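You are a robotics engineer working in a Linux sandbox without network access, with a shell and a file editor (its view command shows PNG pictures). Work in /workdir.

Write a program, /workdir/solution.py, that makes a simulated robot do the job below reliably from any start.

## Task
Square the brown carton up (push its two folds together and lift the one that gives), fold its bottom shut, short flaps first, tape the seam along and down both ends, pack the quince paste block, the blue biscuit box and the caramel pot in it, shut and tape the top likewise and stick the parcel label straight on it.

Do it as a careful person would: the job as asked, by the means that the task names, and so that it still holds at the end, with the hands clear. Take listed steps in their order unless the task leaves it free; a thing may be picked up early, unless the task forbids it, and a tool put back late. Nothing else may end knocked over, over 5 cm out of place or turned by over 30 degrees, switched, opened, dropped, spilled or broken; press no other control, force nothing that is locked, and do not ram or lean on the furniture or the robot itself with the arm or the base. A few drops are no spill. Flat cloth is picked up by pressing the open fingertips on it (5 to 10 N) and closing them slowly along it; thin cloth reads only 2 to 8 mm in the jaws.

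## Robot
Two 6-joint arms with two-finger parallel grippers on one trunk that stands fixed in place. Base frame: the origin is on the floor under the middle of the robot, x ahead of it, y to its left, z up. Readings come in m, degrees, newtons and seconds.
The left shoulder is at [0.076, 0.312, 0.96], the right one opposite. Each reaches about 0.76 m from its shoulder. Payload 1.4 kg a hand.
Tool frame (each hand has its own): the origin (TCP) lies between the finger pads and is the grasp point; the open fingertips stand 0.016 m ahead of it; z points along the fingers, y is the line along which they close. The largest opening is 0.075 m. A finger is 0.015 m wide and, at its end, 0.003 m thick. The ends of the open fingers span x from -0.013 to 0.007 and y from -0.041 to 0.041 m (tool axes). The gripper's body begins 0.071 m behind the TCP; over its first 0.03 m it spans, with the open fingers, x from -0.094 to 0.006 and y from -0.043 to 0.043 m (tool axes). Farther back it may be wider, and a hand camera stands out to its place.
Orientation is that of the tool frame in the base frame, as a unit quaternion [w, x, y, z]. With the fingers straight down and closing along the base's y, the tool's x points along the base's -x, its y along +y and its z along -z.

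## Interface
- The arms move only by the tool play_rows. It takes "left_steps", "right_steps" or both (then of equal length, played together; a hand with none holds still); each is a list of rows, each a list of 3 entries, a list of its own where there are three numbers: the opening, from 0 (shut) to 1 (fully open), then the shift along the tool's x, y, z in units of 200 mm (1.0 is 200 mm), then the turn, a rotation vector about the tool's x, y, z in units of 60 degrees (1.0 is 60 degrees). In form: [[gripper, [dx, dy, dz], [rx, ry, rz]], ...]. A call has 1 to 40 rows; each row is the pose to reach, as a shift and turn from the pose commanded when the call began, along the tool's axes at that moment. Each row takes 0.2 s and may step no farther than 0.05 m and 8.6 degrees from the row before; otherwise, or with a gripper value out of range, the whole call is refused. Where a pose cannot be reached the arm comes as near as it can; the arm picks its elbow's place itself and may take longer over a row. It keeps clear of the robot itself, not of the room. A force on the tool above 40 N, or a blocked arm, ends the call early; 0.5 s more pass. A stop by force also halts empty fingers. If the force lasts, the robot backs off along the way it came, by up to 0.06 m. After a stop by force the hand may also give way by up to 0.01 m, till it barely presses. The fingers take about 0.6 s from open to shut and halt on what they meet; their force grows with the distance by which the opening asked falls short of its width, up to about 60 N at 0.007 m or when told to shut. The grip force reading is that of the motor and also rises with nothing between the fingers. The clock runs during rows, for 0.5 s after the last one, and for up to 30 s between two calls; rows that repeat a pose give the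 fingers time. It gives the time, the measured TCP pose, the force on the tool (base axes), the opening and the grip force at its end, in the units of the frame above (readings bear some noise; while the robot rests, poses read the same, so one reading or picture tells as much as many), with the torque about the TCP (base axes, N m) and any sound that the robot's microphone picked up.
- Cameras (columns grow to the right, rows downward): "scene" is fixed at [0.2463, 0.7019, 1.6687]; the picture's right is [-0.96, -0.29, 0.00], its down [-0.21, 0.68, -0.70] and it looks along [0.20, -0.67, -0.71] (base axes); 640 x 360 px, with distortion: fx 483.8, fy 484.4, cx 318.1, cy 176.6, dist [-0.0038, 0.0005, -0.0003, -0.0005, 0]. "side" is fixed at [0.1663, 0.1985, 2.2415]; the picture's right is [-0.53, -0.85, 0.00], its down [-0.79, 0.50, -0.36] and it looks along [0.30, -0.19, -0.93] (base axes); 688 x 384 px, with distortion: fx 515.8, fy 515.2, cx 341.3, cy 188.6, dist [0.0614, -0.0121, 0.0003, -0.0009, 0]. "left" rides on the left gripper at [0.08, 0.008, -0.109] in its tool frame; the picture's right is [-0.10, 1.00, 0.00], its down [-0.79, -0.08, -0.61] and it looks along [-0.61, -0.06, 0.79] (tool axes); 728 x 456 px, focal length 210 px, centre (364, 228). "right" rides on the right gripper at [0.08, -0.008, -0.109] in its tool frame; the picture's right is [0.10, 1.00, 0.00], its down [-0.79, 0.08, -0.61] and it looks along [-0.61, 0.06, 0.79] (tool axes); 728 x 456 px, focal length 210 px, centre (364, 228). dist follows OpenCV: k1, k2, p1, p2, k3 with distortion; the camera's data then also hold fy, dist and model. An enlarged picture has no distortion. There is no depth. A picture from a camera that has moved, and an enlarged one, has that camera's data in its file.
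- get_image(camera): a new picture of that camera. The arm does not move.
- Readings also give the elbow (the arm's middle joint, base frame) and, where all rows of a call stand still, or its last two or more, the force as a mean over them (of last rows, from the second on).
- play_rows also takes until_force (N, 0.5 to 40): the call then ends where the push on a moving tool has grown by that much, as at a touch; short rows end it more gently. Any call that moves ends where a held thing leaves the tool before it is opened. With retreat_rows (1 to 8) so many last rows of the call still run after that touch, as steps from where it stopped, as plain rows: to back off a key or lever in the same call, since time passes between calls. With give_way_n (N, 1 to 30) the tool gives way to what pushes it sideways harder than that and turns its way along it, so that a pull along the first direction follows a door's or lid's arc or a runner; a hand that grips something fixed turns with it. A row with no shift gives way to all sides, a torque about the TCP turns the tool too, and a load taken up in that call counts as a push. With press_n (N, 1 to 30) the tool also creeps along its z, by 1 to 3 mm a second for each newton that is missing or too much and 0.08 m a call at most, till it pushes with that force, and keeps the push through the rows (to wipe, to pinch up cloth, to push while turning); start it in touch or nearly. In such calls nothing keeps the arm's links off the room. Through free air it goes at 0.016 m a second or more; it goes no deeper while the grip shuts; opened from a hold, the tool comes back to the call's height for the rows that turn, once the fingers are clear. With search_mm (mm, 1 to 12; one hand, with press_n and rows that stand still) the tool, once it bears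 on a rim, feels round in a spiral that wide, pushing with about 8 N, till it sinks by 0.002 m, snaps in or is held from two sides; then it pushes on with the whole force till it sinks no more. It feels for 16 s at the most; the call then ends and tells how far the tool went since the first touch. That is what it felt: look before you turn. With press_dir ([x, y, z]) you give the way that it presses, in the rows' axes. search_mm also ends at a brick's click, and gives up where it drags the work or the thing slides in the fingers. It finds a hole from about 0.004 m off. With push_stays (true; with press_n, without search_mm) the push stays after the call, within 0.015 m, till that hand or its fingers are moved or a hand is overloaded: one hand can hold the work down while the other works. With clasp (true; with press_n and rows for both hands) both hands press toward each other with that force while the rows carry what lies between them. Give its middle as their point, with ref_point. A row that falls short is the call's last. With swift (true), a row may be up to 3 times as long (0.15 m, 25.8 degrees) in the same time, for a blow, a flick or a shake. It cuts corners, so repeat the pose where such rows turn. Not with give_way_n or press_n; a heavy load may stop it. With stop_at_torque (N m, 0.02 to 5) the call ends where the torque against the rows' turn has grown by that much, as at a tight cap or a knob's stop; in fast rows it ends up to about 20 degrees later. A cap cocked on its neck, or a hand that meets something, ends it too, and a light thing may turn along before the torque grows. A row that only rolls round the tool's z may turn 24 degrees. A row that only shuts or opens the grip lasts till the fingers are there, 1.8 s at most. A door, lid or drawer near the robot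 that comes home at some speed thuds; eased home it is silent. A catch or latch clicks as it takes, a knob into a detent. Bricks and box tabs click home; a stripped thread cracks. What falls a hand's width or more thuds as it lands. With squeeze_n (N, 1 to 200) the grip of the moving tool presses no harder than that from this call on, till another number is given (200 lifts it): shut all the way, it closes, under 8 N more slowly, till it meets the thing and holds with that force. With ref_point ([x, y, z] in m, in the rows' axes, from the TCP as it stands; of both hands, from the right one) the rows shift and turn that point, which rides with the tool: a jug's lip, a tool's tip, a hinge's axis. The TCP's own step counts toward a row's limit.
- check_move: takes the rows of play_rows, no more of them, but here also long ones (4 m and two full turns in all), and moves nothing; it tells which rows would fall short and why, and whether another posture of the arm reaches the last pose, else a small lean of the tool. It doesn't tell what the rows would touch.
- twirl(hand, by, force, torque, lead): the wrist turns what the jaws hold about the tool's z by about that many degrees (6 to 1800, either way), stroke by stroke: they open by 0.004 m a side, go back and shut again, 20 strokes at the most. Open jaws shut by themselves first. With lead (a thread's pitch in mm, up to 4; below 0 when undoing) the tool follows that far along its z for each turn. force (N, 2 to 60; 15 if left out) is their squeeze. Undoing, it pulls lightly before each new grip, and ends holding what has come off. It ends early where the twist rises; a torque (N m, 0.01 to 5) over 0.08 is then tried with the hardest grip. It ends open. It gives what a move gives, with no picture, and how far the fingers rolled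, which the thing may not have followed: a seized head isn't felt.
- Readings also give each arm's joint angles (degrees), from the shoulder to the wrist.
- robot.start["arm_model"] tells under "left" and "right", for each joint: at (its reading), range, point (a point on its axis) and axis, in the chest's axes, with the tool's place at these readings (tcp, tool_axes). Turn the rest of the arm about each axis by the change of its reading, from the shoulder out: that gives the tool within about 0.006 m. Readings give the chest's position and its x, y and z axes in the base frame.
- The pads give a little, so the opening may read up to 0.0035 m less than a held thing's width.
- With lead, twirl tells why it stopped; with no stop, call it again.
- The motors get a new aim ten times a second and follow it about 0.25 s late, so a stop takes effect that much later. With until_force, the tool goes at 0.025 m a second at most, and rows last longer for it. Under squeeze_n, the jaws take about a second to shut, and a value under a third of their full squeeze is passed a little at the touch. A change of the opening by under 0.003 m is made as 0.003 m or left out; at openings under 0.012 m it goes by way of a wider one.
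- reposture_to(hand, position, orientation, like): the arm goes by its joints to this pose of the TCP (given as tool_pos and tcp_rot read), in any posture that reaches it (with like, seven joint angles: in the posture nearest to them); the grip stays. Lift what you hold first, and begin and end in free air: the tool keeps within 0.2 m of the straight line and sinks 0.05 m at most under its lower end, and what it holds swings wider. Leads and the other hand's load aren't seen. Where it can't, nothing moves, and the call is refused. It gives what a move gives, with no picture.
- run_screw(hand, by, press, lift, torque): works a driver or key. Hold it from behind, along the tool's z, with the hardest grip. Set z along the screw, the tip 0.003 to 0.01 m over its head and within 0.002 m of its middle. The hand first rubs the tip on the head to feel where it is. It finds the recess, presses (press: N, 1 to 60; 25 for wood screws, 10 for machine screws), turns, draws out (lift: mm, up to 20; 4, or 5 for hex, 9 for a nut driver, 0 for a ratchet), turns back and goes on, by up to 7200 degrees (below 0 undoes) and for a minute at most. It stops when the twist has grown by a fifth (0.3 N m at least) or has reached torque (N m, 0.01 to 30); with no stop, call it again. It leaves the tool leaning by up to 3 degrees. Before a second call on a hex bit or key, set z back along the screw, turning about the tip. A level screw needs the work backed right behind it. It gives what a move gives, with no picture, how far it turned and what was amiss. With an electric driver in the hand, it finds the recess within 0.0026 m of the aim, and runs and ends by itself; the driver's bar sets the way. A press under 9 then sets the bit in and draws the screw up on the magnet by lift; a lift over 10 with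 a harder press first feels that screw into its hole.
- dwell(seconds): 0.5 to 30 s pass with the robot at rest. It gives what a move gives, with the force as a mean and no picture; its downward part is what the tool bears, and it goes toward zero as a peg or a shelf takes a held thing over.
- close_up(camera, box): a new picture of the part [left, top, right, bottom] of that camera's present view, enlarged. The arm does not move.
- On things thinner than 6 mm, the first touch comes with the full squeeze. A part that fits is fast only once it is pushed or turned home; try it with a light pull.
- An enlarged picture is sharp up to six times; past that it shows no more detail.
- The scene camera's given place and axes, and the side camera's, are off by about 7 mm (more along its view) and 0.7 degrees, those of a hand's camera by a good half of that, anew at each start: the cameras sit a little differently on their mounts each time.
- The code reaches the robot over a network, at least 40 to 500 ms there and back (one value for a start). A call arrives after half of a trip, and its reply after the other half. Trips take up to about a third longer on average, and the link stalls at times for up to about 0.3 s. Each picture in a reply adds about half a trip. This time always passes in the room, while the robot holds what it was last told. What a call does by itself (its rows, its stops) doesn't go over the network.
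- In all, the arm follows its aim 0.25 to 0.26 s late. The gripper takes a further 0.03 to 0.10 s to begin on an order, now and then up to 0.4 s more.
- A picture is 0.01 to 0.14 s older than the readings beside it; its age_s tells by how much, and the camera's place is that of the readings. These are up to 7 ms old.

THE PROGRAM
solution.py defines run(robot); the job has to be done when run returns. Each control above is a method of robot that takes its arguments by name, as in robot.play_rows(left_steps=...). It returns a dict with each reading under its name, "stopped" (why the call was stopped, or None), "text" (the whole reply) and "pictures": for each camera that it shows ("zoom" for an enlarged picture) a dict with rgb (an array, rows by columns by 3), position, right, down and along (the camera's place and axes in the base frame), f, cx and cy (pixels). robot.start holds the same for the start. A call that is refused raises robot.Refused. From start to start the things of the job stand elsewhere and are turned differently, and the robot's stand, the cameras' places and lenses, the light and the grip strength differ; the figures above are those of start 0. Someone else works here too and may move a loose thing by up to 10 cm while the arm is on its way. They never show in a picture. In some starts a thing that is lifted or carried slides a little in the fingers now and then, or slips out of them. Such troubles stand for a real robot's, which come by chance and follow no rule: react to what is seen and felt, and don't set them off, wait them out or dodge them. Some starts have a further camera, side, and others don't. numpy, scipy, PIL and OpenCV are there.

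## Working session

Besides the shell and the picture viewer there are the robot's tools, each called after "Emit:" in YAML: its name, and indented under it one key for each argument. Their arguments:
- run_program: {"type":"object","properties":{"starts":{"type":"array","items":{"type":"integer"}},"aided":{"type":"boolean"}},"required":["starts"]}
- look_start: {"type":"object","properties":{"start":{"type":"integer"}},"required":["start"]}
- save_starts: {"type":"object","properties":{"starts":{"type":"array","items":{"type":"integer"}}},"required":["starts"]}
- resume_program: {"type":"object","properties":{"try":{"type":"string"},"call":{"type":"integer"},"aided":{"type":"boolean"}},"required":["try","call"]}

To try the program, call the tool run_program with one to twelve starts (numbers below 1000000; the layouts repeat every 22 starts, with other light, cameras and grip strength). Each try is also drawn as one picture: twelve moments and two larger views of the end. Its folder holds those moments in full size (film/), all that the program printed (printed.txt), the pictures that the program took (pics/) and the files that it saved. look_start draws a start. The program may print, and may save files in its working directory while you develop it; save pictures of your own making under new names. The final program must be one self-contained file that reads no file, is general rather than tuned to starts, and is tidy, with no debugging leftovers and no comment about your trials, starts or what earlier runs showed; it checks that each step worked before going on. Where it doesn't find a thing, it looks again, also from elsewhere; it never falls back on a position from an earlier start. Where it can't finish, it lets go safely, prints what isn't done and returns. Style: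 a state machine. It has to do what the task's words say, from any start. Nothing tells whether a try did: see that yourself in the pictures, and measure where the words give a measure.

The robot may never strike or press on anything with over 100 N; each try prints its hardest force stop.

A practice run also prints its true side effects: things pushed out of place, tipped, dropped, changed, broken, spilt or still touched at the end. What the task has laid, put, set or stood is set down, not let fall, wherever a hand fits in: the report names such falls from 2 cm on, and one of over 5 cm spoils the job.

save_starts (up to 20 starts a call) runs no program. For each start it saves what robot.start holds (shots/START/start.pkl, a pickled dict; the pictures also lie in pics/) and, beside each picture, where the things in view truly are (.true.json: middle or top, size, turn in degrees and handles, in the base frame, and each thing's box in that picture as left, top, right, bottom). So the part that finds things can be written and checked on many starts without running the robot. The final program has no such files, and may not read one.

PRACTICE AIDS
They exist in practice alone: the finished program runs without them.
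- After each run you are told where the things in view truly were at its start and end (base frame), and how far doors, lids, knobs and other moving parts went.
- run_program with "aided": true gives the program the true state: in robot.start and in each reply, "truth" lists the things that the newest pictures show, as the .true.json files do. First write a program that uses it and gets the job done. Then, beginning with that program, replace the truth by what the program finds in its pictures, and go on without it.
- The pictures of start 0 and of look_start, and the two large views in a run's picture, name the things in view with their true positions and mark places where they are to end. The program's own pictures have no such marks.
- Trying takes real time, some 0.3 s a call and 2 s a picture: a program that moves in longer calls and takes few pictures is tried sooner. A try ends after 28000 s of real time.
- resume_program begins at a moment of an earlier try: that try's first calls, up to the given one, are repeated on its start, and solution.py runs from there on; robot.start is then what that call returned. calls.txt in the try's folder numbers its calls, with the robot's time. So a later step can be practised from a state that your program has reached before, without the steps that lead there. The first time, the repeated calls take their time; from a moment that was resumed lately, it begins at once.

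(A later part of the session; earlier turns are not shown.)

Emit:
run_program:
  starts: [111,165,176,214,220,221,222,223,224,225,226,227]
  aided: true

```text
start 111: the program ran to its end; ended at 892 s after 593 calls; force stops 0; side effects: none; picture: runs/159_start111/film.png
truly, at the start (base frame, m): brown carton middle [0.447, -0.064, 0.742], turned -113.0 degrees; quince paste block middle [0.468, 0.321, 0.758], turned 143.0 degrees; brown carton inside top [0.406, -0.047, 0.813], turned -113.0 degrees; blue biscuit box middle [0.396, 0.164, 0.761], turned 11.0 degrees; caramel pot middle [0.505, 0.212, 0.764], turned -101.0 degrees; parcel label middle [0.624, 0.188, 0.815], turned -119.0 degrees; brown carton back bottom flap middle [0.313, -0.159, 0.751], turned to 0.0 degrees (shut 90.0, open 0.0); brown carton right bottom flap middle [0.302, -0.193, 0.744], turned to -0.0 degrees (shut 90.0, open 0.0); brown carton back wall middle [0.392, -0.193, 0.751], turned to 178.0 degrees (shut 90.0, open 0.0); brown carton front bottom flap middle [0.368, -0.03, 0.742], turned to 0.0 degrees (shut 90.0, open 0.0); brown carton right wall middle [0.378, -0.225, 0.744], turned to 2.0 degrees (shut 90.0, open 0.0); brown carton left bottom flap middle [0.385, 0.0, 0.748], turned to 0.0 degrees (shut 90.0, open 0.0); brown carton left wall middle [0.461, -0.032, 0.748], turned to 2.0 degrees (shut 90.0, open 0.0); brown carton back top flap middle [0.471, -0.227, 0.751], turned to 0.0 degrees (shut 90.0, open 0.0); brown carton right top flap middle [0.454, -0.258, 0.744], turned to -0.0 degrees (shut 90.0, open 0.0); brown carton front top flap middle [0.527, -0.098, 0.742], turned to 0.0 degrees (shut 90.0, open 0.0)
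truly, at the end (base frame, m): brown carton middle [0.51, -0.106, 0.792], turned -9.0 degrees; quince paste block middle [0.522, -0.182, 0.806], turned -9.0 degrees; brown carton inside top [0.499, -0.177, 0.748], turned -9.0 degrees; blue biscuit box middle [0.526, -0.183, 0.768], turned 172.0 degrees; caramel pot middle [0.439, -0.173, 0.771], turned 156.0 degrees; parcel label middle [0.507, -0.155, 0.845], turned -99.0 degrees; brown carton left top flap middle [0.429, -0.166, 0.839], turned to 89.9 degrees (shut 90.0, open 0.0); brown carton back top flap middle [0.494, -0.213, 0.843], turned to 90.2 degrees (shut 90.0, open 0.0); brown carton left wall middle [0.394, -0.161, 0.792], turned to 89.7 degrees (shut 90.0, open 0.0); brown carton back wall middle [0.489, -0.248, 0.792], turned to 90.3 degrees (shut 90.0, open 0.0); brown carton front top flap middle [0.505, -0.142, 0.843], turned to 90.2 degrees (shut 90.0, open 0.0); brown carton right top flap middle [0.57, -0.188, 0.839], turned to 89.9 degrees (shut 90.0, open 0.0); brown carton left bottom flap middle [0.429, -0.166, 0.745], turned to 89.7 degrees (shut 90.0, open 0.0); brown carton back bottom flap middle [0.494, -0.213, 0.742], turned to 90.0 degrees (shut 90.0, open 0.0); label feeder middle [0.647, 0.176, 0.777], turned -119.0 degrees; red tape gun middle [0.529, -0.507, 0.769], turned 9.0 degrees
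truly, parts that move: brown carton back bottom flap turns from 90 (shut) to 0 (open) degrees: 0 at the start, -12.3 to 90.3 on the way, 90 at the end; brown carton right bottom flap turns from 90 (shut) to 0 (open) degrees: -0 at the start, -0 to 117.6 on the way, 89.7 at the end; brown carton back wall turns from 90 (shut) to 0 (open) degrees: 178 at the start, 45 to 178 on the way, 90.3 at the end; brown carton front bottom flap turns from 90 (shut) to 0 (open) degrees: 0 at the start, 0 to 90.4 on the way, 90 at the end; brown carton right wall turns from 90 (shut) to 0 (open) degrees: 2 at the start, 2 to 135 on the way, 89.7 at the end; brown carton left bottom flap turns from 90 (shut) to 0 (open) degrees: 0 at the start, 0 to 117.7 on the way, 89.7 at the end; brown carton left wall turns from 90 (shut) to 0 (open) degrees: 2 at the start, 2 to 135 on the way, 89.7 at the end; brown carton back top flap turns from 90 (shut) to 0 (open) degrees: 0 at the start, -14.5 to 90.4 on the way, 90.2 at the end
!297[the carton has moved] 23 8

start 165: the program ran to its end; ended at 945 s after 634 calls; force stops 0; side effects: none; picture: runs/159_start165/film.png
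truly, at the start (base frame, m): brown carton middle [0.486, -0.162, 0.742], turned -90.0 degrees; quince paste block middle [0.439, 0.041, 0.758], turned -58.0 degrees; brown carton inside top [0.441, -0.161, 0.813], turned -90.0 degrees; blue biscuit box middle [0.517, 0.211, 0.761], turned 54.0 degrees; caramel pot middle [0.538, 0.083, 0.764], turned 161.0 degrees; parcel label middle [0.696, 0.039, 0.815], turned -100.0 degrees; brown carton left bottom flap middle [0.404, -0.126, 0.748], turned to 0.0 degrees (shut 90.0, open 0.0); brown carton front bottom flap middle [0.399, -0.161, 0.742], turned to 0.0 degrees (shut 90.0, open 0.0); brown carton back bottom flap middle [0.399, -0.301, 0.751], turned to 0.0 degrees (shut 90.0, open 0.0); brown carton left wall middle [0.486, -0.127, 0.748], turned to 2.0 degrees (shut 90.0, open 0.0); brown carton back wall middle [0.485, -0.302, 0.751], turned to 178.0 degrees (shut 90.0, open 0.0); brown carton left top flap middle [0.568, -0.127, 0.748], turned to 0.0 degrees (shut 90.0, open 0.0); brown carton front top flap middle [0.572, -0.162, 0.742], turned to 0.0 degrees (shut 90.0, open 0.0); brown carton back top flap middle [0.571, -0.302, 0.751], turned to 0.0 degrees (shut 90.0, open 0.0)
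truly, at the end (base frame, m): brown carton middle [0.486, -0.109, 0.792], turned -10.0 degrees; quince paste block middle [0.494, -0.183, 0.806], turned 171.0 degrees; brown carton inside top [0.474, -0.179, 0.748], turned -10.0 degrees; blue biscuit box middle [0.502, -0.186, 0.768], turned 170.0 degrees; caramel pot middle [0.411, -0.171, 0.771], turned -29.0 degrees; parcel label middle [0.48, -0.151, 0.845], turned -99.0 degrees; brown carton back top flap middle [0.469, -0.215, 0.843], turned to 90.2 degrees (shut 90.0, open 0.0); brown carton left top flap middle [0.404, -0.167, 0.839], turned to 89.9 degrees (shut 90.0, open 0.0); brown carton back wall middle [0.463, -0.251, 0.792], turned to 90.5 degrees (shut 90.0, open 0.0); brown carton left wall middle [0.369, -0.162, 0.792], turned to 89.5 degrees (shut 90.0, open 0.0); brown carton front top flap middle [0.48, -0.144, 0.843], turned to 90.2 degrees (shut 90.0, open 0.0); brown carton right top flap middle [0.544, -0.192, 0.839], turned to 89.9 degrees (shut 90.0, open 0.0); brown carton left bottom flap middle [0.404, -0.167, 0.745], turned to 89.7 degrees (shut 90.0, open 0.0); brown carton back bottom flap middle [0.469, -0.215, 0.742], turned to 90.0 degrees (shut 90.0, open 0.0); brown carton right wall middle [0.58, -0.198, 0.792], turned to 89.5 degrees (shut 90.0, open 0.0); brown carton front bottom flap middle [0.48, -0.144, 0.742], turned to 90.0 degrees (shut 90.0, open 0.0)
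truly, parts that move: brown carton left bottom flap turns from 90 (shut) to 0 (open) degrees: 0 at the start, 0 to 117.7 on the way, 89.7 at the end; brown carton front bottom flap turns from 90 (shut) to 0 (open) degrees: 0 at the start, -0.5 to 90.4 on the way, 90 at the end; brown carton back bottom flap turns from 90 (shut) to 0 (open) degrees: 0 at the start, -12.3 to 90.4 on the way, 90 at the end; brown carton left wall turns from 90 (shut) to 0 (open) degrees: 2 at the start, 2 to 135 on the way, 89.5 at the end; brown carton back wall turns from 90 (shut) to 0 (open) degrees: 178 at the start, 45 to 178 on the way, 90.5 at the end; brown carton left top flap turns from 90 (shut) to 0 (open) degrees: 0 at the start, -76.8 to 117.7 on the way, 89.9 at the end; brown carton front top flap turns from 90 (shut) to 0 (open) degrees: 0 at the start, -20.6 to 90.4 on the way, 90.2 at the end; brown carton back top flap turns from 90 (shut) to 0 (open) degrees: 0 at the start, -14.8 to 90.4 on the way, 90.2 at the end
!372[the quince paste block can't be taken where it is] 24 8

start 176: the program ran to its end; ended at 1008 s after 639 calls; force stops 0; side effects: none; picture: runs/159_start176/film.png
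truly, at the start (base frame, m): brown carton middle [0.511, -0.118, 0.742], turned -80.0 degrees; quince paste block middle [0.629, 0.25, 0.758], turned 25.0 degrees; brown carton inside top [0.467, -0.125, 0.813], turned -80.0 degrees; blue biscuit box middle [0.497, 0.12, 0.761], turned -5.0 degrees; caramel pot middle [0.458, 0.241, 0.764], turned 73.0 degrees; parcel label middle [0.722, 0.029, 0.815], turned -103.0 degrees; brown carton front bottom flap middle [0.426, -0.132, 0.742], turned to 0.0 degrees (shut 90.0, open 0.0); brown carton left bottom flap middle [0.424, -0.097, 0.748], turned to 0.0 degrees (shut 90.0, open 0.0); brown carton back bottom flap middle [0.449, -0.27, 0.751], turned to 0.0 degrees (shut 90.0, open 0.0); brown carton left wall middle [0.505, -0.083, 0.748], turned to 2.0 degrees (shut 90.0, open 0.0); brown carton back wall middle [0.534, -0.256, 0.751], turned to 178.0 degrees (shut 90.0, open 0.0); brown carton left top flap middle [0.586, -0.069, 0.748], turned to 0.0 degrees (shut 90.0, open 0.0); brown carton front top flap middle [0.596, -0.103, 0.742], turned to 0.0 degrees (shut 90.0, open 0.0); brown carton back top flap middle [0.62, -0.241, 0.751], turned to 0.0 degrees (shut 90.0, open 0.0)
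truly, at the end (base frame, m): brown carton middle [0.501, -0.098, 0.792], turned -8.0 degrees; quince paste block middle [0.513, -0.177, 0.806], turned 172.0 degrees; blue biscuit box middle [0.523, -0.178, 0.768], turned 172.0 degrees; caramel pot middle [0.437, -0.169, 0.771], turned -56.0 degrees; parcel label middle [0.496, -0.141, 0.845], turned -97.0 degrees; brown carton left top flap middle [0.42, -0.16, 0.839], turned to 89.9 degrees (shut 90.0, open 0.0); brown carton back top flap middle [0.486, -0.205, 0.843], turned to 90.2 degrees (shut 90.0, open 0.0); brown carton back wall middle [0.482, -0.241, 0.792], turned to 90.1 degrees (shut 90.0, open 0.0); brown carton left wall middle [0.385, -0.155, 0.792], turned to 89.9 degrees (shut 90.0, open 0.0); brown carton front top flap middle [0.496, -0.134, 0.843], turned to 90.3 degrees (shut 90.0, open 0.0); brown carton right top flap middle [0.562, -0.179, 0.839], turned to 89.9 degrees (shut 90.0, open 0.0); brown carton left bottom flap middle [0.42, -0.16, 0.745], turned to 89.7 degrees (shut 90.0, open 0.0); brown carton back bottom flap middle [0.486, -0.205, 0.742], turned to 90.0 degrees (shut 90.0, open 0.0); brown carton right wall middle [0.597, -0.184, 0.792], turned to 89.9 degrees (shut 90.0, open 0.0); brown carton front bottom flap middle [0.496, -0.134, 0.742], turned to 90.0 degrees (shut 90.0, open 0.0)
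truly, parts that move: brown carton front bottom flap turns from 90 (shut) to 0 (open) degrees: 0 at the start, -1.8 to 90.4 on the way, 90 at the end; brown carton left bottom flap turns from 90 (shut) to 0 (open) degrees: 0 at the start, 0 to 117.5 on the way, 89.7 at the end; brown carton back bottom flap turns from 90 (shut) to 0 (open) degrees: 0 at the start, -12.2 to 90.4 on the way, 90 at the end; brown carton left wall turns from 90 (shut) to 0 (open) degrees: 2 at the start, 2 to 135 on the way, 89.9 at the end; brown carton back wall turns from 90 (shut) to 0 (open) degrees: 178 at the start, 45 to 178 on the way, 90.1 at the end; brown carton left top flap turns from 90 (shut) to 0 (open) degrees: 0 at the start, -67.5 to 117.3 on the way, 89.9 at the end; brown carton front top flap turns from 90 (shut) to 0 (open) degrees: 0 at the start, -22 to 90.3 on the way, 90.3 at the end; brown carton back top flap turns from 90 (shut) to 0 (open) degrees: 0 at the start, -17.7 to 90.4 on the way, 90.2 at the end
!325[the carton has moved] 24 8

start 214: the program ran to its end; ended at 995 s after 621 calls; force stops 1, the hardest at 40 N; side effects: none; picture: runs/159_start214/film.png
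truly, at the start (base frame, m): brown carton middle [0.548, -0.193, 0.742], turned -99.0 degrees; quince paste block middle [0.43, 0.005, 0.758], turned -6.0 degrees; brown carton inside top [0.504, -0.186, 0.813], turned -99.0 degrees; blue biscuit box middle [0.61, 0.052, 0.761], turned -167.0 degrees; caramel pot middle [0.384, 0.144, 0.764], turned 163.0 degrees; parcel label middle [0.715, 0.01, 0.815], turned -90.0 degrees; brown carton left bottom flap middle [0.472, -0.146, 0.748], turned to 0.0 degrees (shut 90.0, open 0.0); brown carton front bottom flap middle [0.463, -0.18, 0.742], turned to 0.0 degrees (shut 90.0, open 0.0); brown carton back bottom flap middle [0.442, -0.318, 0.751], turned to 0.0 degrees (shut 90.0, open 0.0); brown carton right bottom flap middle [0.441, -0.353, 0.744], turned to -0.0 degrees (shut 90.0, open 0.0); brown carton left wall middle [0.553, -0.158, 0.748], turned to 2.0 degrees (shut 90.0, open 0.0); brown carton back wall middle [0.527, -0.331, 0.751], turned to 178.0 degrees (shut 90.0, open 0.0); brown carton left top flap middle [0.635, -0.17, 0.748], turned to 0.0 degrees (shut 90.0, open 0.0); brown carton front top flap middle [0.633, -0.205, 0.742], turned to 0.0 degrees (shut 90.0, open 0.0)
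truly, at the end (base frame, m): brown carton middle [0.509, -0.098, 0.792], turned -8.0 degrees; quince paste block middle [0.517, -0.175, 0.806], turned 172.0 degrees; brown carton inside top [0.498, -0.169, 0.748], turned -8.0 degrees; blue biscuit box middle [0.526, -0.178, 0.768], turned -8.0 degrees; caramel pot middle [0.437, -0.165, 0.771], turned -175.0 degrees; parcel label middle [0.502, -0.142, 0.845], turned -98.0 degrees; brown carton left top flap middle [0.428, -0.159, 0.839], turned to 89.9 degrees (shut 90.0, open 0.0); brown carton back top flap middle [0.494, -0.205, 0.843], turned to 90.2 degrees (shut 90.0, open 0.0); brown carton back wall middle [0.488, -0.241, 0.792], turned to 90.2 degrees (shut 90.0, open 0.0); brown carton left wall middle [0.393, -0.154, 0.792], turned to 89.8 degrees (shut 90.0, open 0.0); brown carton front top flap middle [0.504, -0.134, 0.843], turned to 90.2 degrees (shut 90.0, open 0.0); brown carton right top flap middle [0.569, -0.18, 0.839], turned to 89.9 degrees (shut 90.0, open 0.0); brown carton left bottom flap middle [0.428, -0.159, 0.745], turned to 89.7 degrees (shut 90.0, open 0.0); brown carton back bottom flap middle [0.494, -0.205, 0.742], turned to 90.0 degrees (shut 90.0, open 0.0); brown carton right wall middle [0.604, -0.185, 0.792], turned to 89.8 degrees (shut 90.0, open 0.0); brown carton front bottom flap middle [0.504, -0.134, 0.742], turned to 90.0 degrees (shut 90.0, open 0.0)
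truly, parts that move: brown carton left bottom flap turns from 90 (shut) to 0 (open) degrees: 0 at the start, 0 to 117.7 on the way, 89.7 at the end; brown carton front bottom flap turns from 90 (shut) to 0 (open) degrees: 0 at the start, -1.3 to 90.4 on the way, 90 at the end; brown carton back bottom flap turns from 90 (shut) to 0 (open) degrees: 0 at the start, -11.5 to 90.4 on the way, 90 at the end; brown carton right bottom flap turns from 90 (shut) to 0 (open) degrees: -0 at the start, -0 to 117.6 on the way, 89.7 at the end; brown carton left wall turns from 90 (shut) to 0 (open) degrees: 2 at the start, 2 to 135 on the way, 89.8 at the end; brown carton back wall turns from 90 (shut) to 0 (open) degrees: 178 at the start, 45 to 178 on the way, 90.2 at the end; brown carton left top flap turns from 90 (shut) to 0 (open) degrees: 0 at the start, -72.5 to 117 on the way, 89.9 at the end; brown carton front top flap turns from 90 (shut) to 0 (open) degrees: 0 at the start, -20.7 to 90.4 on the way, 90.2 at the end
!123[stopped in row 8 (left hand): the force on the tool passed i] 22 8

start 220: the program ran to its end; ended at 1068 s after 568 calls; force stops 0; side effects: none; picture: runs/159_start220/film.png
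truly, at the start (base frame, m): brown carton middle [0.511, -0.118, 0.742], turned -80.0 degrees; quince paste block middle [0.629, 0.25, 0.758], turned 25.0 degrees; brown carton inside top [0.467, -0.125, 0.813], turned -80.0 degrees; blue biscuit box middle [0.497, 0.12, 0.761], turned -5.0 degrees; caramel pot middle [0.458, 0.241, 0.764], turned 73.0 degrees; parcel label middle [0.722, 0.029, 0.815], turned -103.0 degrees; brown carton left bottom flap middle [0.424, -0.097, 0.748], turned to 0.0 degrees (shut 90.0, open 0.0); brown carton front bottom flap middle [0.426, -0.132, 0.742], turned to 0.0 degrees (shut 90.0, open 0.0); brown carton left wall middle [0.505, -0.083, 0.748], turned to 2.0 degrees (shut 90.0, open 0.0); brown carton back bottom flap middle [0.449, -0.27, 0.751], turned to 0.0 degrees (shut 90.0, open 0.0); brown carton right bottom flap middle [0.459, -0.304, 0.744], turned to -0.0 degrees (shut 90.0, open 0.0); brown carton back wall middle [0.534, -0.256, 0.751], turned to 178.0 degrees (shut 90.0, open 0.0); brown carton left top flap middle [0.586, -0.069, 0.748], turned to 0.0 degrees (shut 90.0, open 0.0); brown carton right wall middle [0.54, -0.291, 0.744], turned to 2.0 degrees (shut 90.0, open 0.0); brown carton front top flap middle [0.596, -0.103, 0.742], turned to 0.0 degrees (shut 90.0, open 0.0); brown carton back top flap middle [0.62, -0.241, 0.751], turned to 0.0 degrees (shut 90.0, open 0.0)
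truly, at the end (base frame, m): brown carton middle [0.506, -0.101, 0.792], turned -9.0 degrees; quince paste block middle [0.518, -0.178, 0.806], turned -9.0 degrees; brown carton inside top [0.495, -0.172, 0.748], turned -9.0 degrees; blue biscuit box middle [0.524, -0.179, 0.768], turned 172.0 degrees; caramel pot middle [0.434, -0.168, 0.771], turned -26.0 degrees; parcel label middle [0.499, -0.149, 0.845], turned -99.0 degrees; brown carton left top flap middle [0.425, -0.161, 0.839], turned to 89.9 degrees (shut 90.0, open 0.0); brown carton back top flap middle [0.49, -0.208, 0.843], turned to 90.2 degrees (shut 90.0, open 0.0); brown carton back wall middle [0.484, -0.243, 0.792], turned to 90.1 degrees (shut 90.0, open 0.0); brown carton left wall middle [0.389, -0.156, 0.792], turned to 89.9 degrees (shut 90.0, open 0.0); brown carton front top flap middle [0.501, -0.136, 0.843], turned to 90.3 degrees (shut 90.0, open 0.0); brown carton right top flap middle [0.565, -0.183, 0.839], turned to 89.9 degrees (shut 90.0, open 0.0); brown carton left bottom flap middle [0.425, -0.161, 0.745], turned to 89.7 degrees (shut 90.0, open 0.0); brown carton back bottom flap middle [0.49, -0.208, 0.742], turned to 90.0 degrees (shut 90.0, open 0.0); brown carton right wall middle [0.601, -0.188, 0.792], turned to 89.9 degrees (shut 90.0, open 0.0); brown carton front bottom flap middle [0.501, -0.136, 0.742], turned to 90.0 degrees (shut 90.0, open 0.0)
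truly, parts that move: brown carton left bottom flap turns from 90 (shut) to 0 (open) degrees: 0 at the start, 0 to 117.5 on the way, 89.7 at the end; brown carton front bottom flap turns from 90 (shut) to 0 (open) degrees: 0 at the start, 0 to 90.4 on the way, 90 at the end; brown carton left wall turns from 90 (shut) to 0 (open) degrees: 2 at the start, 2 to 135 on the way, 89.9 at the end; brown carton back bottom flap turns from 90 (shut) to 0 (open) degrees: 0 at the start, -12.1 to 90.4 on the way, 90 at the end; brown carton right bottom flap turns from 90 (shut) to 0 (open) degrees: -0 at the start, -0 to 117.2 on the way, 89.7 at the end; brown carton back wall turns from 90 (shut) to 0 (open) degrees: 178 at the start, 45 to 178 on the way, 90.1 at the end; brown carton left top flap turns from 90 (shut) to 0 (open) degrees: 0 at the start, -78.4 to 117.3 on the way, 89.9 at the end; brown carton right wall turns from 90 (shut) to 0 (open) degrees: 2 at the start, 2 to 135 on the way, 89.9 at the end
smooth run 20 8

start 221: the program ran to its end; ended at 1103 s after 553 calls; force stops 0; side effects: none; picture: runs/159_start221/film.png
truly, at the start (base frame, m): brown carton middle [0.447, -0.064, 0.742], turned -113.0 degrees; quince paste block middle [0.468, 0.321, 0.758], turned 143.0 degrees; brown carton inside top [0.406, -0.047, 0.813], turned -113.0 degrees; blue biscuit box middle [0.396, 0.164, 0.761], turned 11.0 degrees; caramel pot middle [0.505, 0.212, 0.764], turned -101.0 degrees; parcel label middle [0.624, 0.188, 0.815], turned -119.0 degrees; brown carton back bottom flap middle [0.313, -0.159, 0.751], turned to 0.0 degrees (shut 90.0, open 0.0); brown carton back wall middle [0.392, -0.193, 0.751], turned to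 178.0 degrees (shut 90.0, open 0.0); brown carton front bottom flap middle [0.368, -0.03, 0.742], turned to 0.0 degrees (shut 90.0, open 0.0); brown carton left bottom flap middle [0.385, 0.0, 0.748], turned to 0.0 degrees (shut 90.0, open 0.0); brown carton left wall middle [0.461, -0.032, 0.748], turned to 2.0 degrees (shut 90.0, open 0.0); brown carton back top flap middle [0.471, -0.227, 0.751], turned to 0.0 degrees (shut 90.0, open 0.0); brown carton front top flap middle [0.527, -0.098, 0.742], turned to 0.0 degrees (shut 90.0, open 0.0); brown carton left top flap middle [0.537, -0.065, 0.748], turned to 0.0 degrees (shut 90.0, open 0.0); label feeder middle [0.647, 0.176, 0.777], turned -119.0 degrees; carton leaflet middle [0.746, -0.184, 0.873], turned -95.0 degrees
truly, at the end (base frame, m): brown carton middle [0.506, -0.11, 0.792], turned -8.0 degrees; quince paste block middle [0.52, -0.184, 0.806], turned -8.0 degrees; brown carton inside top [0.496, -0.181, 0.748], turned -8.0 degrees; blue biscuit box middle [0.527, -0.186, 0.768], turned 172.0 degrees; caramel pot middle [0.436, -0.174, 0.771], turned 177.0 degrees; parcel label middle [0.501, -0.156, 0.845], turned -98.0 degrees; brown carton left top flap middle [0.426, -0.171, 0.839], turned to 89.9 degrees (shut 90.0, open 0.0); brown carton back top flap middle [0.492, -0.217, 0.843], turned to 90.2 degrees (shut 90.0, open 0.0); brown carton left wall middle [0.391, -0.166, 0.792], turned to 89.7 degrees (shut 90.0, open 0.0); brown carton back wall middle [0.487, -0.252, 0.792], turned to 90.3 degrees (shut 90.0, open 0.0); brown carton front top flap middle [0.501, -0.145, 0.843], turned to 90.2 degrees (shut 90.0, open 0.0); brown carton right top flap middle [0.567, -0.191, 0.839], turned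 to 89.9 degrees (shut 90.0, open 0.0); brown carton left bottom flap middle [0.426, -0.171, 0.745], turned to 89.7 degrees (shut 90.0, open 0.0); brown carton back bottom flap middle [0.492, -0.217, 0.742], turned to 90.0 degrees (shut 90.0, open 0.0); label feeder middle [0.647, 0.176, 0.777], turned -119.0 degrees; red tape gun middle [0.53, -0.506, 0.769], turned 8.0 degrees
truly, parts that move: brown carton back bottom flap turns from 90 (shut) to 0 (open) degrees: 0 at the start, -12.3 to 90.4 on the way, 90 at the end; brown carton back wall turns from 90 (shut) to 0 (open) degrees: 178 at the start, 45 to 178 on the way, 90.3 at the end; brown carton front bottom flap turns from 90 (shut) to 0 (open) degrees: 0 at the start, -0.7 to 90.4 on the way, 90 at the end; brown carton left bottom flap turns from 90 (shut) to 0 (open) degrees: 0 at the start, 0 to 117.3 on the way, 89.7 at the end; brown carton left wall turns from 90 (shut) to 0 (open) degrees: 2 at the start, 2 to 135 on the way, 89.7 at the end; brown carton back top flap turns from 90 (shut) to 0 (open) degrees: 0 at the start, -14.9 to 90.4 on the way, 90.2 at the end; brown carton front top flap turns from 90 (shut) to 0 (open) degrees: 0 at the start, -21.3 to 90.4 on the way, 90.2 at the end; brown carton left top flap turns from 90 (shut) to 0 (open) degrees: 0 at the start, -75.4 to 118 on the way, 89.9 at the end
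smooth run 20 8

start 222: the program ran to its end; ended at 1254 s after 601 calls; force stops 0; side effects: none; picture: runs/159_start222/film.png
truly, at the start (base frame, m): brown carton middle [0.492, -0.266, 0.742], turned -84.0 degrees; quince paste block middle [0.4, -0.07, 0.758], turned 143.0 degrees; brown carton inside top [0.448, -0.271, 0.813], turned -84.0 degrees; blue biscuit box middle [0.526, 0.034, 0.761], turned -80.0 degrees; caramel pot middle [0.39, 0.123, 0.764], turned -27.0 degrees; parcel label middle [0.659, -0.113, 0.815], turned -70.0 degrees; brown carton left bottom flap middle [0.407, -0.24, 0.748], turned to 0.0 degrees (shut 90.0, open 0.0); brown carton front bottom flap middle [0.407, -0.275, 0.742], turned to 0.0 degrees (shut 90.0, open 0.0); brown carton back bottom flap middle [0.422, -0.414, 0.751], turned to 0.0 degrees (shut 90.0, open 0.0); brown carton left wall middle [0.489, -0.231, 0.748], turned to 2.0 degrees (shut 90.0, open 0.0); brown carton right bottom flap middle [0.43, -0.449, 0.744], turned to -0.0 degrees (shut 90.0, open 0.0); brown carton back wall middle [0.508, -0.405, 0.751], turned to 178.0 degrees (shut 90.0, open 0.0); brown carton right wall middle [0.512, -0.44, 0.744], turned to 2.0 degrees (shut 90.0, open 0.0); brown carton left top flap middle [0.57, -0.222, 0.748], turned to 0.0 degrees (shut 90.0, open 0.0); brown carton front top flap middle [0.578, -0.256, 0.742], turned to 0.0 degrees (shut 90.0, open 0.0); brown carton back top flap middle [0.594, -0.395, 0.751], turned to 0.0 degrees (shut 90.0, open 0.0)
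truly, at the end (base frame, m): brown carton middle [0.51, -0.16, 0.792], turned -16.0 degrees; quince paste block middle [0.505, -0.237, 0.806], turned -16.0 degrees; brown carton inside top [0.49, -0.229, 0.748], turned -16.0 degrees; blue biscuit box middle [0.514, -0.237, 0.767], turned 164.0 degrees; caramel pot middle [0.425, -0.215, 0.771], turned -73.0 degrees; parcel label middle [0.499, -0.203, 0.845], turned -106.0 degrees; brown carton left top flap middle [0.422, -0.21, 0.839], turned to 89.9 degrees (shut 90.0, open 0.0); brown carton back top flap middle [0.481, -0.264, 0.843], turned to 90.2 degrees (shut 90.0, open 0.0); brown carton left wall middle [0.388, -0.2, 0.792], turned to 89.4 degrees (shut 90.0, open 0.0); brown carton front top flap middle [0.5, -0.194, 0.843], turned to 90.2 degrees (shut 90.0, open 0.0); brown carton back wall middle [0.471, -0.299, 0.792], turned to 90.6 degrees (shut 90.0, open 0.0); brown carton right top flap middle [0.559, -0.249, 0.839], turned to 89.9 degrees (shut 90.0, open 0.0); brown carton left bottom flap middle [0.422, -0.21, 0.745], turned to 89.7 degrees (shut 90.0, open 0.0); brown carton back bottom flap middle [0.481, -0.264, 0.742], turned to 90.0 degrees (shut 90.0, open 0.0); brown carton right wall middle [0.593, -0.259, 0.792], turned to 89.4 degrees (shut 90.0, open 0.0); brown carton front bottom flap middle [0.5, -0.194, 0.742], turned to 90.0 degrees (shut 90.0, open 0.0)
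truly, parts that move: brown carton left bottom flap turns from 90 (shut) to 0 (open) degrees: 0 at the start, 0 to 117.7 on the way, 89.7 at the end; brown carton front bottom flap turns from 90 (shut) to 0 (open) degrees: 0 at the start, 0 to 90.4 on the way, 90 at the end; brown carton back bottom flap turns from 90 (shut) to 0 (open) degrees: 0 at the start, -12.3 to 90.4 on the way, 90 at the end; brown carton left wall turns from 90 (shut) to 0 (open) degrees: 2 at the start, 2 to 135 on the way, 89.4 at the end; brown carton right bottom flap turns from 90 (shut) to 0 (open) degrees: -0 at the start, -0 to 117.1 on the way, 89.7 at the end; brown carton back wall turns from 90 (shut) to 0 (open) degrees: 178 at the start, 45 to 178 on the way, 90.6 at the end; brown carton right wall turns from 90 (shut) to 0 (open) degrees: 2 at the start, 2 to 135 on the way, 89.4 at the end; brown carton left top flap turns from 90 (shut) to 0 (open) degrees: 0 at the start, -76.7 to 117.4 on the way, 89.9 at the end
smooth run 22 8

start 223: the program ran to its end; ended at 1052 s after 641 calls; force stops 0; side effects: none; picture: runs/159_start223/film.png
truly, at the start (base frame, m): brown carton middle [0.483, -0.252, 0.742], turned -97.0 degrees; quince paste block middle [0.457, 0.197, 0.758], turned 27.0 degrees; brown carton inside top [0.439, -0.246, 0.813], turned -97.0 degrees; blue biscuit box middle [0.495, -0.01, 0.761], turned 64.0 degrees; caramel pot middle [0.577, 0.13, 0.764], turned 35.0 degrees; parcel label middle [0.755, 0.008, 0.815], turned -111.0 degrees; brown carton left bottom flap middle [0.406, -0.207, 0.748], turned to 0.0 degrees (shut 90.0, open 0.0); brown carton front bottom flap middle [0.397, -0.241, 0.742], turned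 to 0.0 degrees (shut 90.0, open 0.0); brown carton left wall middle [0.487, -0.217, 0.748], turned to 2.0 degrees (shut 90.0, open 0.0); brown carton back bottom flap middle [0.38, -0.38, 0.751], turned to 0.0 degrees (shut 90.0, open 0.0); brown carton back wall middle [0.466, -0.391, 0.751], turned to 178.0 degrees (shut 90.0, open 0.0); brown carton left top flap middle [0.569, -0.227, 0.748], turned to 0.0 degrees (shut 90.0, open 0.0); brown carton front top flap middle [0.569, -0.262, 0.742], turned to 0.0 degrees (shut 90.0, open 0.0); brown carton back top flap middle [0.552, -0.401, 0.751], turned to 0.0 degrees (shut 90.0, open 0.0)
truly, at the end (base frame, m): brown carton middle [0.497, -0.102, 0.792], turned -8.0 degrees; quince paste block middle [0.52, -0.179, 0.807], turned 172.0 degrees; brown carton inside top [0.486, -0.173, 0.748], turned -8.0 degrees; blue biscuit box middle [0.511, -0.18, 0.767], turned 172.0 degrees; caramel pot middle [0.423, -0.166, 0.771], turned 56.0 degrees; parcel label middle [0.488, -0.146, 0.845], turned -96.0 degrees; brown carton left top flap middle [0.416, -0.162, 0.839], turned to 89.9 degrees (shut 90.0, open 0.0); brown carton back top flap middle [0.481, -0.208, 0.843], turned to 90.2 degrees (shut 90.0, open 0.0); brown carton back wall middle [0.476, -0.244, 0.792], turned to 90.1 degrees (shut 90.0, open 0.0); brown carton left wall middle [0.381, -0.157, 0.792], turned to 89.9 degrees (shut 90.0, open 0.0); brown carton front top flap middle [0.492, -0.137, 0.843], turned to 90.3 degrees (shut 90.0, open 0.0); brown carton right top flap middle [0.557, -0.183, 0.839], turned to 89.9 degrees (shut 90.0, open 0.0); brown carton left bottom flap middle [0.416, -0.162, 0.745], turned to 89.7 degrees (shut 90.0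, open 0.0); brown carton back bottom flap middle [0.481, -0.208, 0.742], turned to 90.0 degrees (shut 90.0, open 0.0); brown carton right wall middle [0.592, -0.188, 0.792], turned to 89.9 degrees (shut 90.0, open 0.0); brown carton front bottom flap middle [0.492, -0.137, 0.742], turned to 90.0 degrees (shut 90.0, open 0.0)
truly, parts that move: brown carton left bottom flap turns from 90 (shut) to 0 (open) degrees: 0 at the start, 0 to 117.8 on the way, 89.7 at the end; brown carton front bottom flap turns from 90 (shut) to 0 (open) degrees: 0 at the start, -1.5 to 90.4 on the way, 90 at the end; brown carton left wall turns from 90 (shut) to 0 (open) degrees: 2 at the start, 2 to 135 on the way, 89.9 at the end; brown carton back bottom flap turns from 90 (shut) to 0 (open) degrees: 0 at the start, -12.1 to 90.4 on the way, 90 at the end; brown carton back wall turns from 90 (shut) to 0 (open) degrees: 178 at the start, 45 to 178 on the way, 90.1 at the end; brown carton left top flap turns from 90 (shut) to 0 (open) degrees: 0 at the start, -77.5 to 117.4 on the way, 89.9 at the end; brown carton front top flap turns from 90 (shut) to 0 (open) degrees: 0 at the start, -20.4 to 90.4 on the way, 90.3 at the end; brown carton back top flap turns from 90 (shut) to 0 (open) degrees: 0 at the start, -15.1 to 90.4 on the way, 90.2 at the end
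!216[the gun has slipped] 23 8

start 224: the program ran to its end; ended at 943 s after 595 calls; force stops 0; side effects: none; picture: runs/159_start224/film.png
truly, at the start (base frame, m): brown carton middle [0.501, -0.182, 0.742], turned -92.0 degrees; quince paste block middle [0.415, 0.153, 0.758], turned 79.0 degrees; brown carton inside top [0.457, -0.181, 0.813], turned -92.0 degrees; blue biscuit box middle [0.528, 0.059, 0.761], turned 1.0 degrees; caramel pot middle [0.717, 0.164, 0.764], turned 160.0 degrees; parcel label middle [0.702, -0.113, 0.815], turned -79.0 degrees; brown carton front bottom flap middle [0.415, -0.18, 0.742], turned to 0.0 degrees (shut 90.0, open 0.0); brown carton back bottom flap middle [0.411, -0.32, 0.751], turned to 0.0 degrees (shut 90.0, open 0.0); brown carton left bottom flap middle [0.42, -0.145, 0.748], turned to 0.0 degrees (shut 90.0, open 0.0); brown carton back wall middle [0.497, -0.322, 0.751], turned to 178.0 degrees (shut 90.0, open 0.0); brown carton left wall middle [0.502, -0.147, 0.748], turned to 2.0 degrees (shut 90.0, open 0.0); brown carton front top flap middle [0.587, -0.184, 0.742], turned to 0.0 degrees (shut 90.0, open 0.0); brown carton back top flap middle [0.584, -0.324, 0.751], turned to 0.0 degrees (shut 90.0, open 0.0); brown carton left top flap middle [0.584, -0.149, 0.748], turned to 0.0 degrees (shut 90.0, open 0.0); label feeder middle [0.728, -0.108, 0.777], turned -79.0 degrees
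truly, at the end (base frame, m): brown carton middle [0.508, -0.133, 0.792], turned -14.0 degrees; quince paste block middle [0.514, -0.209, 0.806], turned -14.0 degrees; brown carton inside top [0.492, -0.203, 0.748], turned -14.0 degrees; blue biscuit box middle [0.518, -0.213, 0.768], turned 167.0 degrees; caramel pot middle [0.427, -0.192, 0.771], turned 71.0 degrees; parcel label middle [0.499, -0.179, 0.845], turned -104.0 degrees; brown carton left top flap middle [0.422, -0.187, 0.839], turned to 89.9 degrees (shut 90.0, open 0.0); brown carton back top flap middle [0.483, -0.238, 0.843], turned to 90.2 degrees (shut 90.0, open 0.0); brown carton back wall middle [0.475, -0.273, 0.792], turned to 90.1 degrees (shut 90.0, open 0.0); brown carton left wall middle [0.388, -0.178, 0.792], turned to 89.9 degrees (shut 90.0, open 0.0); brown carton front top flap middle [0.5, -0.168, 0.843], turned to 90.2 degrees (shut 90.0, open 0.0); brown carton right top flap middle [0.561, -0.22, 0.839], turned to 89.9 degrees (shut 90.0, open 0.0); brown carton left bottom flap middle [0.422, -0.187, 0.745], turned to 89.7 degrees (shut 90.0, open 0.0); brown carton back bottom flap middle [0.483, -0.238, 0.742], turned to 90.0 degrees (shut 90.0, open 0.0); brown carton right wall middle [0.595, -0.228, 0.792], turned to 89.9 degrees (shut 90.0, open 0.0); brown carton front bottom flap middle [0.5, -0.168, 0.742], turned to 90.0 degrees (shut 90.0, open 0.0)
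truly, parts that move: brown carton front bottom flap turns from 90 (shut) to 0 (open) degrees: 0 at the start, -0.1 to 90.4 on the way, 90 at the end; brown carton back bottom flap turns from 90 (shut) to 0 (open) degrees: 0 at the start, -12.3 to 90.4 on the way, 90 at the end; brown carton left bottom flap turns from 90 (shut) to 0 (open) degrees: 0 at the start, 0 to 117 on the way, 89.7 at the end; brown carton back wall turns from 90 (shut) to 0 (open) degrees: 178 at the start, 45 to 178 on the way, 90.1 at the end; brown carton left wall turns from 90 (shut) to 0 (open) degrees: 2 at the start, 2 to 135 on the way, 89.9 at the end; brown carton front top flap turns from 90 (shut) to 0 (open) degrees: 0 at the start, -18.8 to 90.3 on the way, 90.2 at the end; brown carton back top flap turns from 90 (shut) to 0 (open) degrees: 0 at the start, -15.5 to 90.4 on the way, 90.2 at the end; brown carton left top flap turns from 90 (shut) to 0 (open) degrees: 0 at the start, -77.1 to 118 on the way, 89.9 at the end
smooth run 21 8

start 225: the program ran to its end; ended at 1136 s after 671 calls; force stops 0; side effects: none; picture: runs/159_start225/film.png
truly, at the start (base frame, m): brown carton middle [0.452, -0.273, 0.742], turned -72.0 degrees; quince paste block middle [0.382, -0.014, 0.758], turned -116.0 degrees; brown carton inside top [0.409, -0.287, 0.813], turned -72.0 degrees; blue biscuit box middle [0.452, 0.155, 0.761], turned -137.0 degrees; caramel pot middle [0.536, 0.048, 0.764], turned -176.0 degrees; parcel label middle [0.684, -0.047, 0.815], turned -108.0 degrees; brown carton left bottom flap middle [0.362, -0.266, 0.748], turned to 0.0 degrees (shut 90.0, open 0.0); brown carton front bottom flap middle [0.37, -0.3, 0.742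], turned to 0.0 degrees (shut 90.0, open 0.0); brown carton left wall middle [0.441, -0.24, 0.748], turned to 2.0 degrees (shut 90.0, open 0.0); brown carton left top flap middle [0.519, -0.214, 0.748], turned to 0.0 degrees (shut 90.0, open 0.0); brown carton front top flap middle [0.534, -0.246, 0.742], turned to 0.0 degrees (shut 90.0, open 0.0); brown carton back bottom flap middle [0.413, -0.433, 0.751], turned to 0.0 degrees (shut 90.0, open 0.0); brown carton back wall middle [0.495, -0.406, 0.751], turned to 178.0 degrees (shut 90.0, open 0.0); brown carton right bottom flap middle [0.428, -0.465, 0.744], turned to -0.0 degrees (shut 90.0, open 0.0); brown carton back top flap middle [0.577, -0.379, 0.751], turned to 0.0 degrees (shut 90.0, open 0.0)
truly, at the end (base frame, m): brown carton middle [0.502, -0.108, 0.792], turned -9.0 degrees; quince paste block middle [0.513, -0.184, 0.806], turned 171.0 degrees; brown carton inside top [0.491, -0.179, 0.748], turned -9.0 degrees; blue biscuit box middle [0.521, -0.186, 0.768], turned -9.0 degrees; parcel label middle [0.495, -0.153, 0.845], turned -99.0 degrees; brown carton left top flap middle [0.421, -0.168, 0.839], turned to 89.9 degrees (shut 90.0, open 0.0); brown carton back top flap middle [0.485, -0.215, 0.843], turned to 90.2 degrees (shut 90.0, open 0.0); brown carton back wall middle [0.48, -0.25, 0.792], turned to 90.3 degrees (shut 90.0, open 0.0); brown carton left wall middle [0.385, -0.162, 0.792], turned to 89.7 degrees (shut 90.0, open 0.0); brown carton front top flap middle [0.496, -0.143, 0.843], turned to 90.2 degrees (shut 90.0, open 0.0); brown carton right top flap middle [0.561, -0.19, 0.839], turned to 89.9 degrees (shut 90.0, open 0.0); brown carton left bottom flap middle [0.421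, -0.168, 0.745], turned to 89.7 degrees (shut 90.0, open 0.0); brown carton back bottom flap middle [0.485, -0.215, 0.742], turned to 90.0 degrees (shut 90.0, open 0.0); brown carton right wall middle [0.596, -0.196, 0.792], turned to 89.7 degrees (shut 90.0, open 0.0); brown carton front bottom flap middle [0.496, -0.143, 0.742], turned to 90.0 degrees (shut 90.0, open 0.0)
truly, parts that move: brown carton left bottom flap turns from 90 (shut) to 0 (open) degrees: 0 at the start, 0 to 117.7 on the way, 89.7 at the end; brown carton front bottom flap turns from 90 (shut) to 0 (open) degrees: 0 at the start, -1.3 to 90.4 on the way, 90 at the end; brown carton left wall turns from 90 (shut) to 0 (open) degrees: 2 at the start, 2 to 135 on the way, 89.7 at the end; brown carton left top flap turns from 90 (shut) to 0 (open) degrees: 0 at the start, -71.4 to 117.5 on the way, 89.9 at the end; brown carton front top flap turns from 90 (shut) to 0 (open) degrees: 0 at the start, -20.6 to 90.3 on the way, 90.2 at the end; brown carton back bottom flap turns from 90 (shut) to 0 (open) degrees: 0 at the start, -11.9 to 90.4 on the way, 90 at the end; brown carton back wall turns from 90 (shut) to 0 (open) degrees: 178 at the start, 45 to 178 on the way, 90.3 at the end; brown carton right bottom flap turns from 90 (shut) to 0 (open) degrees: -0 at the start, -0 to 117 on the way, 89.7 at the end
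smooth run 21 8

start 226: the program ran to its end; ended at 1246 s after 604 calls; force stops 0; side effects: none; picture: runs/159_start226/film.png
truly, at the start (base frame, m): quince paste block middle [0.386, 0.178, 0.758], turned -8.0 degrees; brown carton inside top [0.45, -0.156, 0.813], turned -119.0 degrees; blue biscuit box middle [0.517, 0.248, 0.761], turned 111.0 degrees; caramel pot middle [0.55, 0.028, 0.764], turned -96.0 degrees; parcel label middle [0.678, 0.137, 0.815], turned -62.0 degrees; brown carton back bottom flap middle [0.345, -0.258, 0.751], turned to 0.0 degrees (shut 90.0, open 0.0); brown carton front bottom flap middle [0.413, -0.136, 0.742], turned to 0.0 degrees (shut 90.0, open 0.0); brown carton right bottom flap middle [0.331, -0.29, 0.744], turned to -0.0 degrees (shut 90.0, open 0.0); brown carton left bottom flap middle [0.434, -0.107, 0.748], turned to 0.0 degrees (shut 90.0, open 0.0); brown carton back wall middle [0.421, -0.3, 0.751], turned to 178.0 degrees (shut 90.0, open 0.0); brown carton right wall middle [0.403, -0.331, 0.744], turned to 2.0 degrees (shut 90.0, open 0.0); brown carton left wall middle [0.506, -0.147, 0.748], turned to 2.0 degrees (shut 90.0, open 0.0); brown carton back top flap middle [0.496, -0.342, 0.751], turned to 0.0 degrees (shut 90.0, open 0.0); brown carton right top flap middle [0.475, -0.371, 0.744], turned to -0.0 degrees (shut 90.0, open 0.0); brown carton front top flap middle [0.564, -0.22, 0.742], turned to 0.0 degrees (shut 90.0, open 0.0); brown carton left top flap middle [0.578, -0.188, 0.748], turned to 0.0 degrees (shut 90.0, open 0.0)
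truly, at the end (base frame, m): brown carton middle [0.509, -0.103, 0.792], turned -8.0 degrees; quince paste block middle [0.517, -0.178, 0.806], turned 172.0 degrees; parcel label middle [0.503, -0.145, 0.846], turned -97.0 degrees; brown carton left top flap middle [0.428, -0.164, 0.839], turned to 89.9 degrees (shut 90.0, open 0.0); brown carton back top flap middle [0.494, -0.21, 0.843], turned to 90.2 degrees (shut 90.0, open 0.0); brown carton left wall middle [0.393, -0.16, 0.792], turned to 89.9 degrees (shut 90.0, open 0.0); brown carton back wall middle [0.489, -0.246, 0.792], turned to 90.1 degrees (shut 90.0, open 0.0); brown carton front top flap middle [0.504, -0.139, 0.843], turned to 90.2 degrees (shut 90.0, open 0.0); brown carton right top flap middle [0.569, -0.185, 0.839], turned to 89.9 degrees (shut 90.0, open 0.0); brown carton back bottom flap middle [0.494, -0.21, 0.742], turned to 90.0 degrees (shut 90.0, open 0.0); brown carton right wall middle [0.605, -0.19, 0.792], turned to 89.9 degrees (shut 90.0, open 0.0)
truly, parts that move: brown carton back bottom flap turns from 90 (shut) to 0 (open) degrees: 0 at the start, -12.3 to 90.4 on the way, 90 at the end; brown carton front bottom flap turns from 90 (shut) to 0 (open) degrees: 0 at the start, 0 to 90.4 on the way, 90 at the end; brown carton right bottom flap turns from 90 (shut) to 0 (open) degrees: -0 at the start, -0 to 117.5 on the way, 89.7 at the end; brown carton left bottom flap turns from 90 (shut) to 0 (open) degrees: 0 at the start, 0 to 117.9 on the way, 89.7 at the end; brown carton back wall turns from 90 (shut) to 0 (open) degrees: 178 at the start, 45 to 178 on the way, 90.1 at the end; brown carton right wall turns from 90 (shut) to 0 (open) degrees: 2 at the start,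 2 to 135 on the way, 89.9 at the end; brown carton left wall turns from 90 (shut) to 0 (open) degrees: 2 at the start, 2 to 135 on the way, 89.9 at the end; brown carton back top flap turns from 90 (shut) to 0 (open) degrees: 0 at the start, -15.4 to 90.4 on the way, 90.2 at the end
!448[stopped in row 9 (right hand): the held thing left the tool;] 23 8

start 227: the program ran to its end; ended at 1135 s after 705 calls; force stops 0; side effects: none; picture: runs/159_start227/film.png
truly, at the start (base frame, m): brown carton middle [0.415, -0.142, 0.742], turned -82.0 degrees; quince paste block middle [0.509, 0.036, 0.758], turned -140.0 degrees; brown carton inside top [0.371, -0.148, 0.813], turned -82.0 degrees; blue biscuit box middle [0.568, 0.183, 0.761], turned -59.0 degrees; caramel pot middle [0.398, 0.159, 0.764], turned 95.0 degrees; parcel label middle [0.699, 0.11, 0.815], turned -101.0 degrees; brown carton left bottom flap middle [0.329, -0.118, 0.748], turned to 0.0 degrees (shut 90.0, open 0.0); brown carton front bottom flap middle [0.33, -0.153, 0.742], turned to 0.0 degrees (shut 90.0, open 0.0); brown carton left wall middle [0.411, -0.107, 0.748], turned to 2.0 degrees (shut 90.0, open 0.0); brown carton left top flap middle [0.492, -0.096, 0.748], turned to 0.0 degrees (shut 90.0, open 0.0); brown carton back bottom flap middle [0.348, -0.292, 0.751], turned to 0.0 degrees (shut 90.0, open 0.0); brown carton front top flap middle [0.501, -0.13, 0.742], turned to 0.0 degrees (shut 90.0, open 0.0); brown carton back wall middle [0.434, -0.28, 0.751], turned to 178.0 degrees (shut 90.0, open 0.0); brown carton back top flap middle [0.52, -0.269, 0.751], turned to 0.0 degrees (shut 90.0, open 0.0)
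truly, at the end (base frame, m): brown carton middle [0.477, -0.15, 0.792], turned -15.0 degrees; quince paste block middle [0.477, -0.225, 0.806], turned -15.0 degrees; brown carton inside top [0.458, -0.219, 0.748], turned -15.0 degrees; blue biscuit box middle [0.487, -0.229, 0.768], turned 165.0 degrees; caramel pot middle [0.397, -0.205, 0.771], turned 94.0 degrees; parcel label middle [0.468, -0.191, 0.845], turned -104.0 degrees; brown carton back top flap middle [0.449, -0.254, 0.843], turned to 90.2 degrees (shut 90.0, open 0.0); brown carton left top flap middle [0.39, -0.201, 0.839], turned to 89.9 degrees (shut 90.0, open 0.0); brown carton back wall middle [0.44, -0.289, 0.792], turned to 90.1 degrees (shut 90.0, open 0.0); brown carton front top flap middle [0.468, -0.184, 0.843], turned to 90.2 degrees (shut 90.0, open 0.0); brown carton left wall middle [0.355, -0.192, 0.792], turned to 89.9 degrees (shut 90.0, open 0.0); brown carton right top flap middle [0.527, -0.237, 0.839], turned to 89.9 degrees (shut 90.0, open 0.0); brown carton left bottom flap middle [0.39, -0.201, 0.745], turned to 89.7 degrees (shut 90.0, open 0.0); brown carton back bottom flap middle [0.449, -0.254, 0.742], turned to 90.0 degrees (shut 90.0, open 0.0); brown carton right wall middle [0.562, -0.247, 0.792], turned to 89.9 degrees (shut 90.0, open 0.0); brown carton front bottom flap middle [0.468, -0.184, 0.742], turned to 90.0 degrees (shut 90.0, open 0.0)
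truly, parts that move: brown carton left bottom flap turns from 90 (shut) to 0 (open) degrees: 0 at the start, 0 to 117.4 on the way, 89.7 at the end; brown carton front bottom flap turns from 90 (shut) to 0 (open) degrees: 0 at the start, -0.8 to 90.3 on the way, 90 at the end; brown carton left wall turns from 90 (shut) to 0 (open) degrees: 2 at the start, 2 to 135 on the way, 89.9 at the end; brown carton left top flap turns from 90 (shut) to 0 (open) degrees: 0 at the start, -79.8 to 117.5 on the way, 89.9 at the end; brown carton back bottom flap turns from 90 (shut) to 0 (open) degrees: 0 at the start, -11.8 to 90.4 on the way, 90 at the end; brown carton front top flap turns from 90 (shut) to 0 (open) degrees: 0 at the start, -16.8 to 90.4 on the way, 90.2 at the end; brown carton back wall turns from 90 (shut) to 0 (open) degrees: 178 at the start, 45 to 178 on the way, 90.1 at the end; brown carton back top flap turns from 90 (shut) to 0 (open) degrees: 0 at the start, -15.8 to 90.4 on the way, 90.2 at the end
!414[stopped in row 6 (left hand): the held thing left the tool; ] 26 8
```

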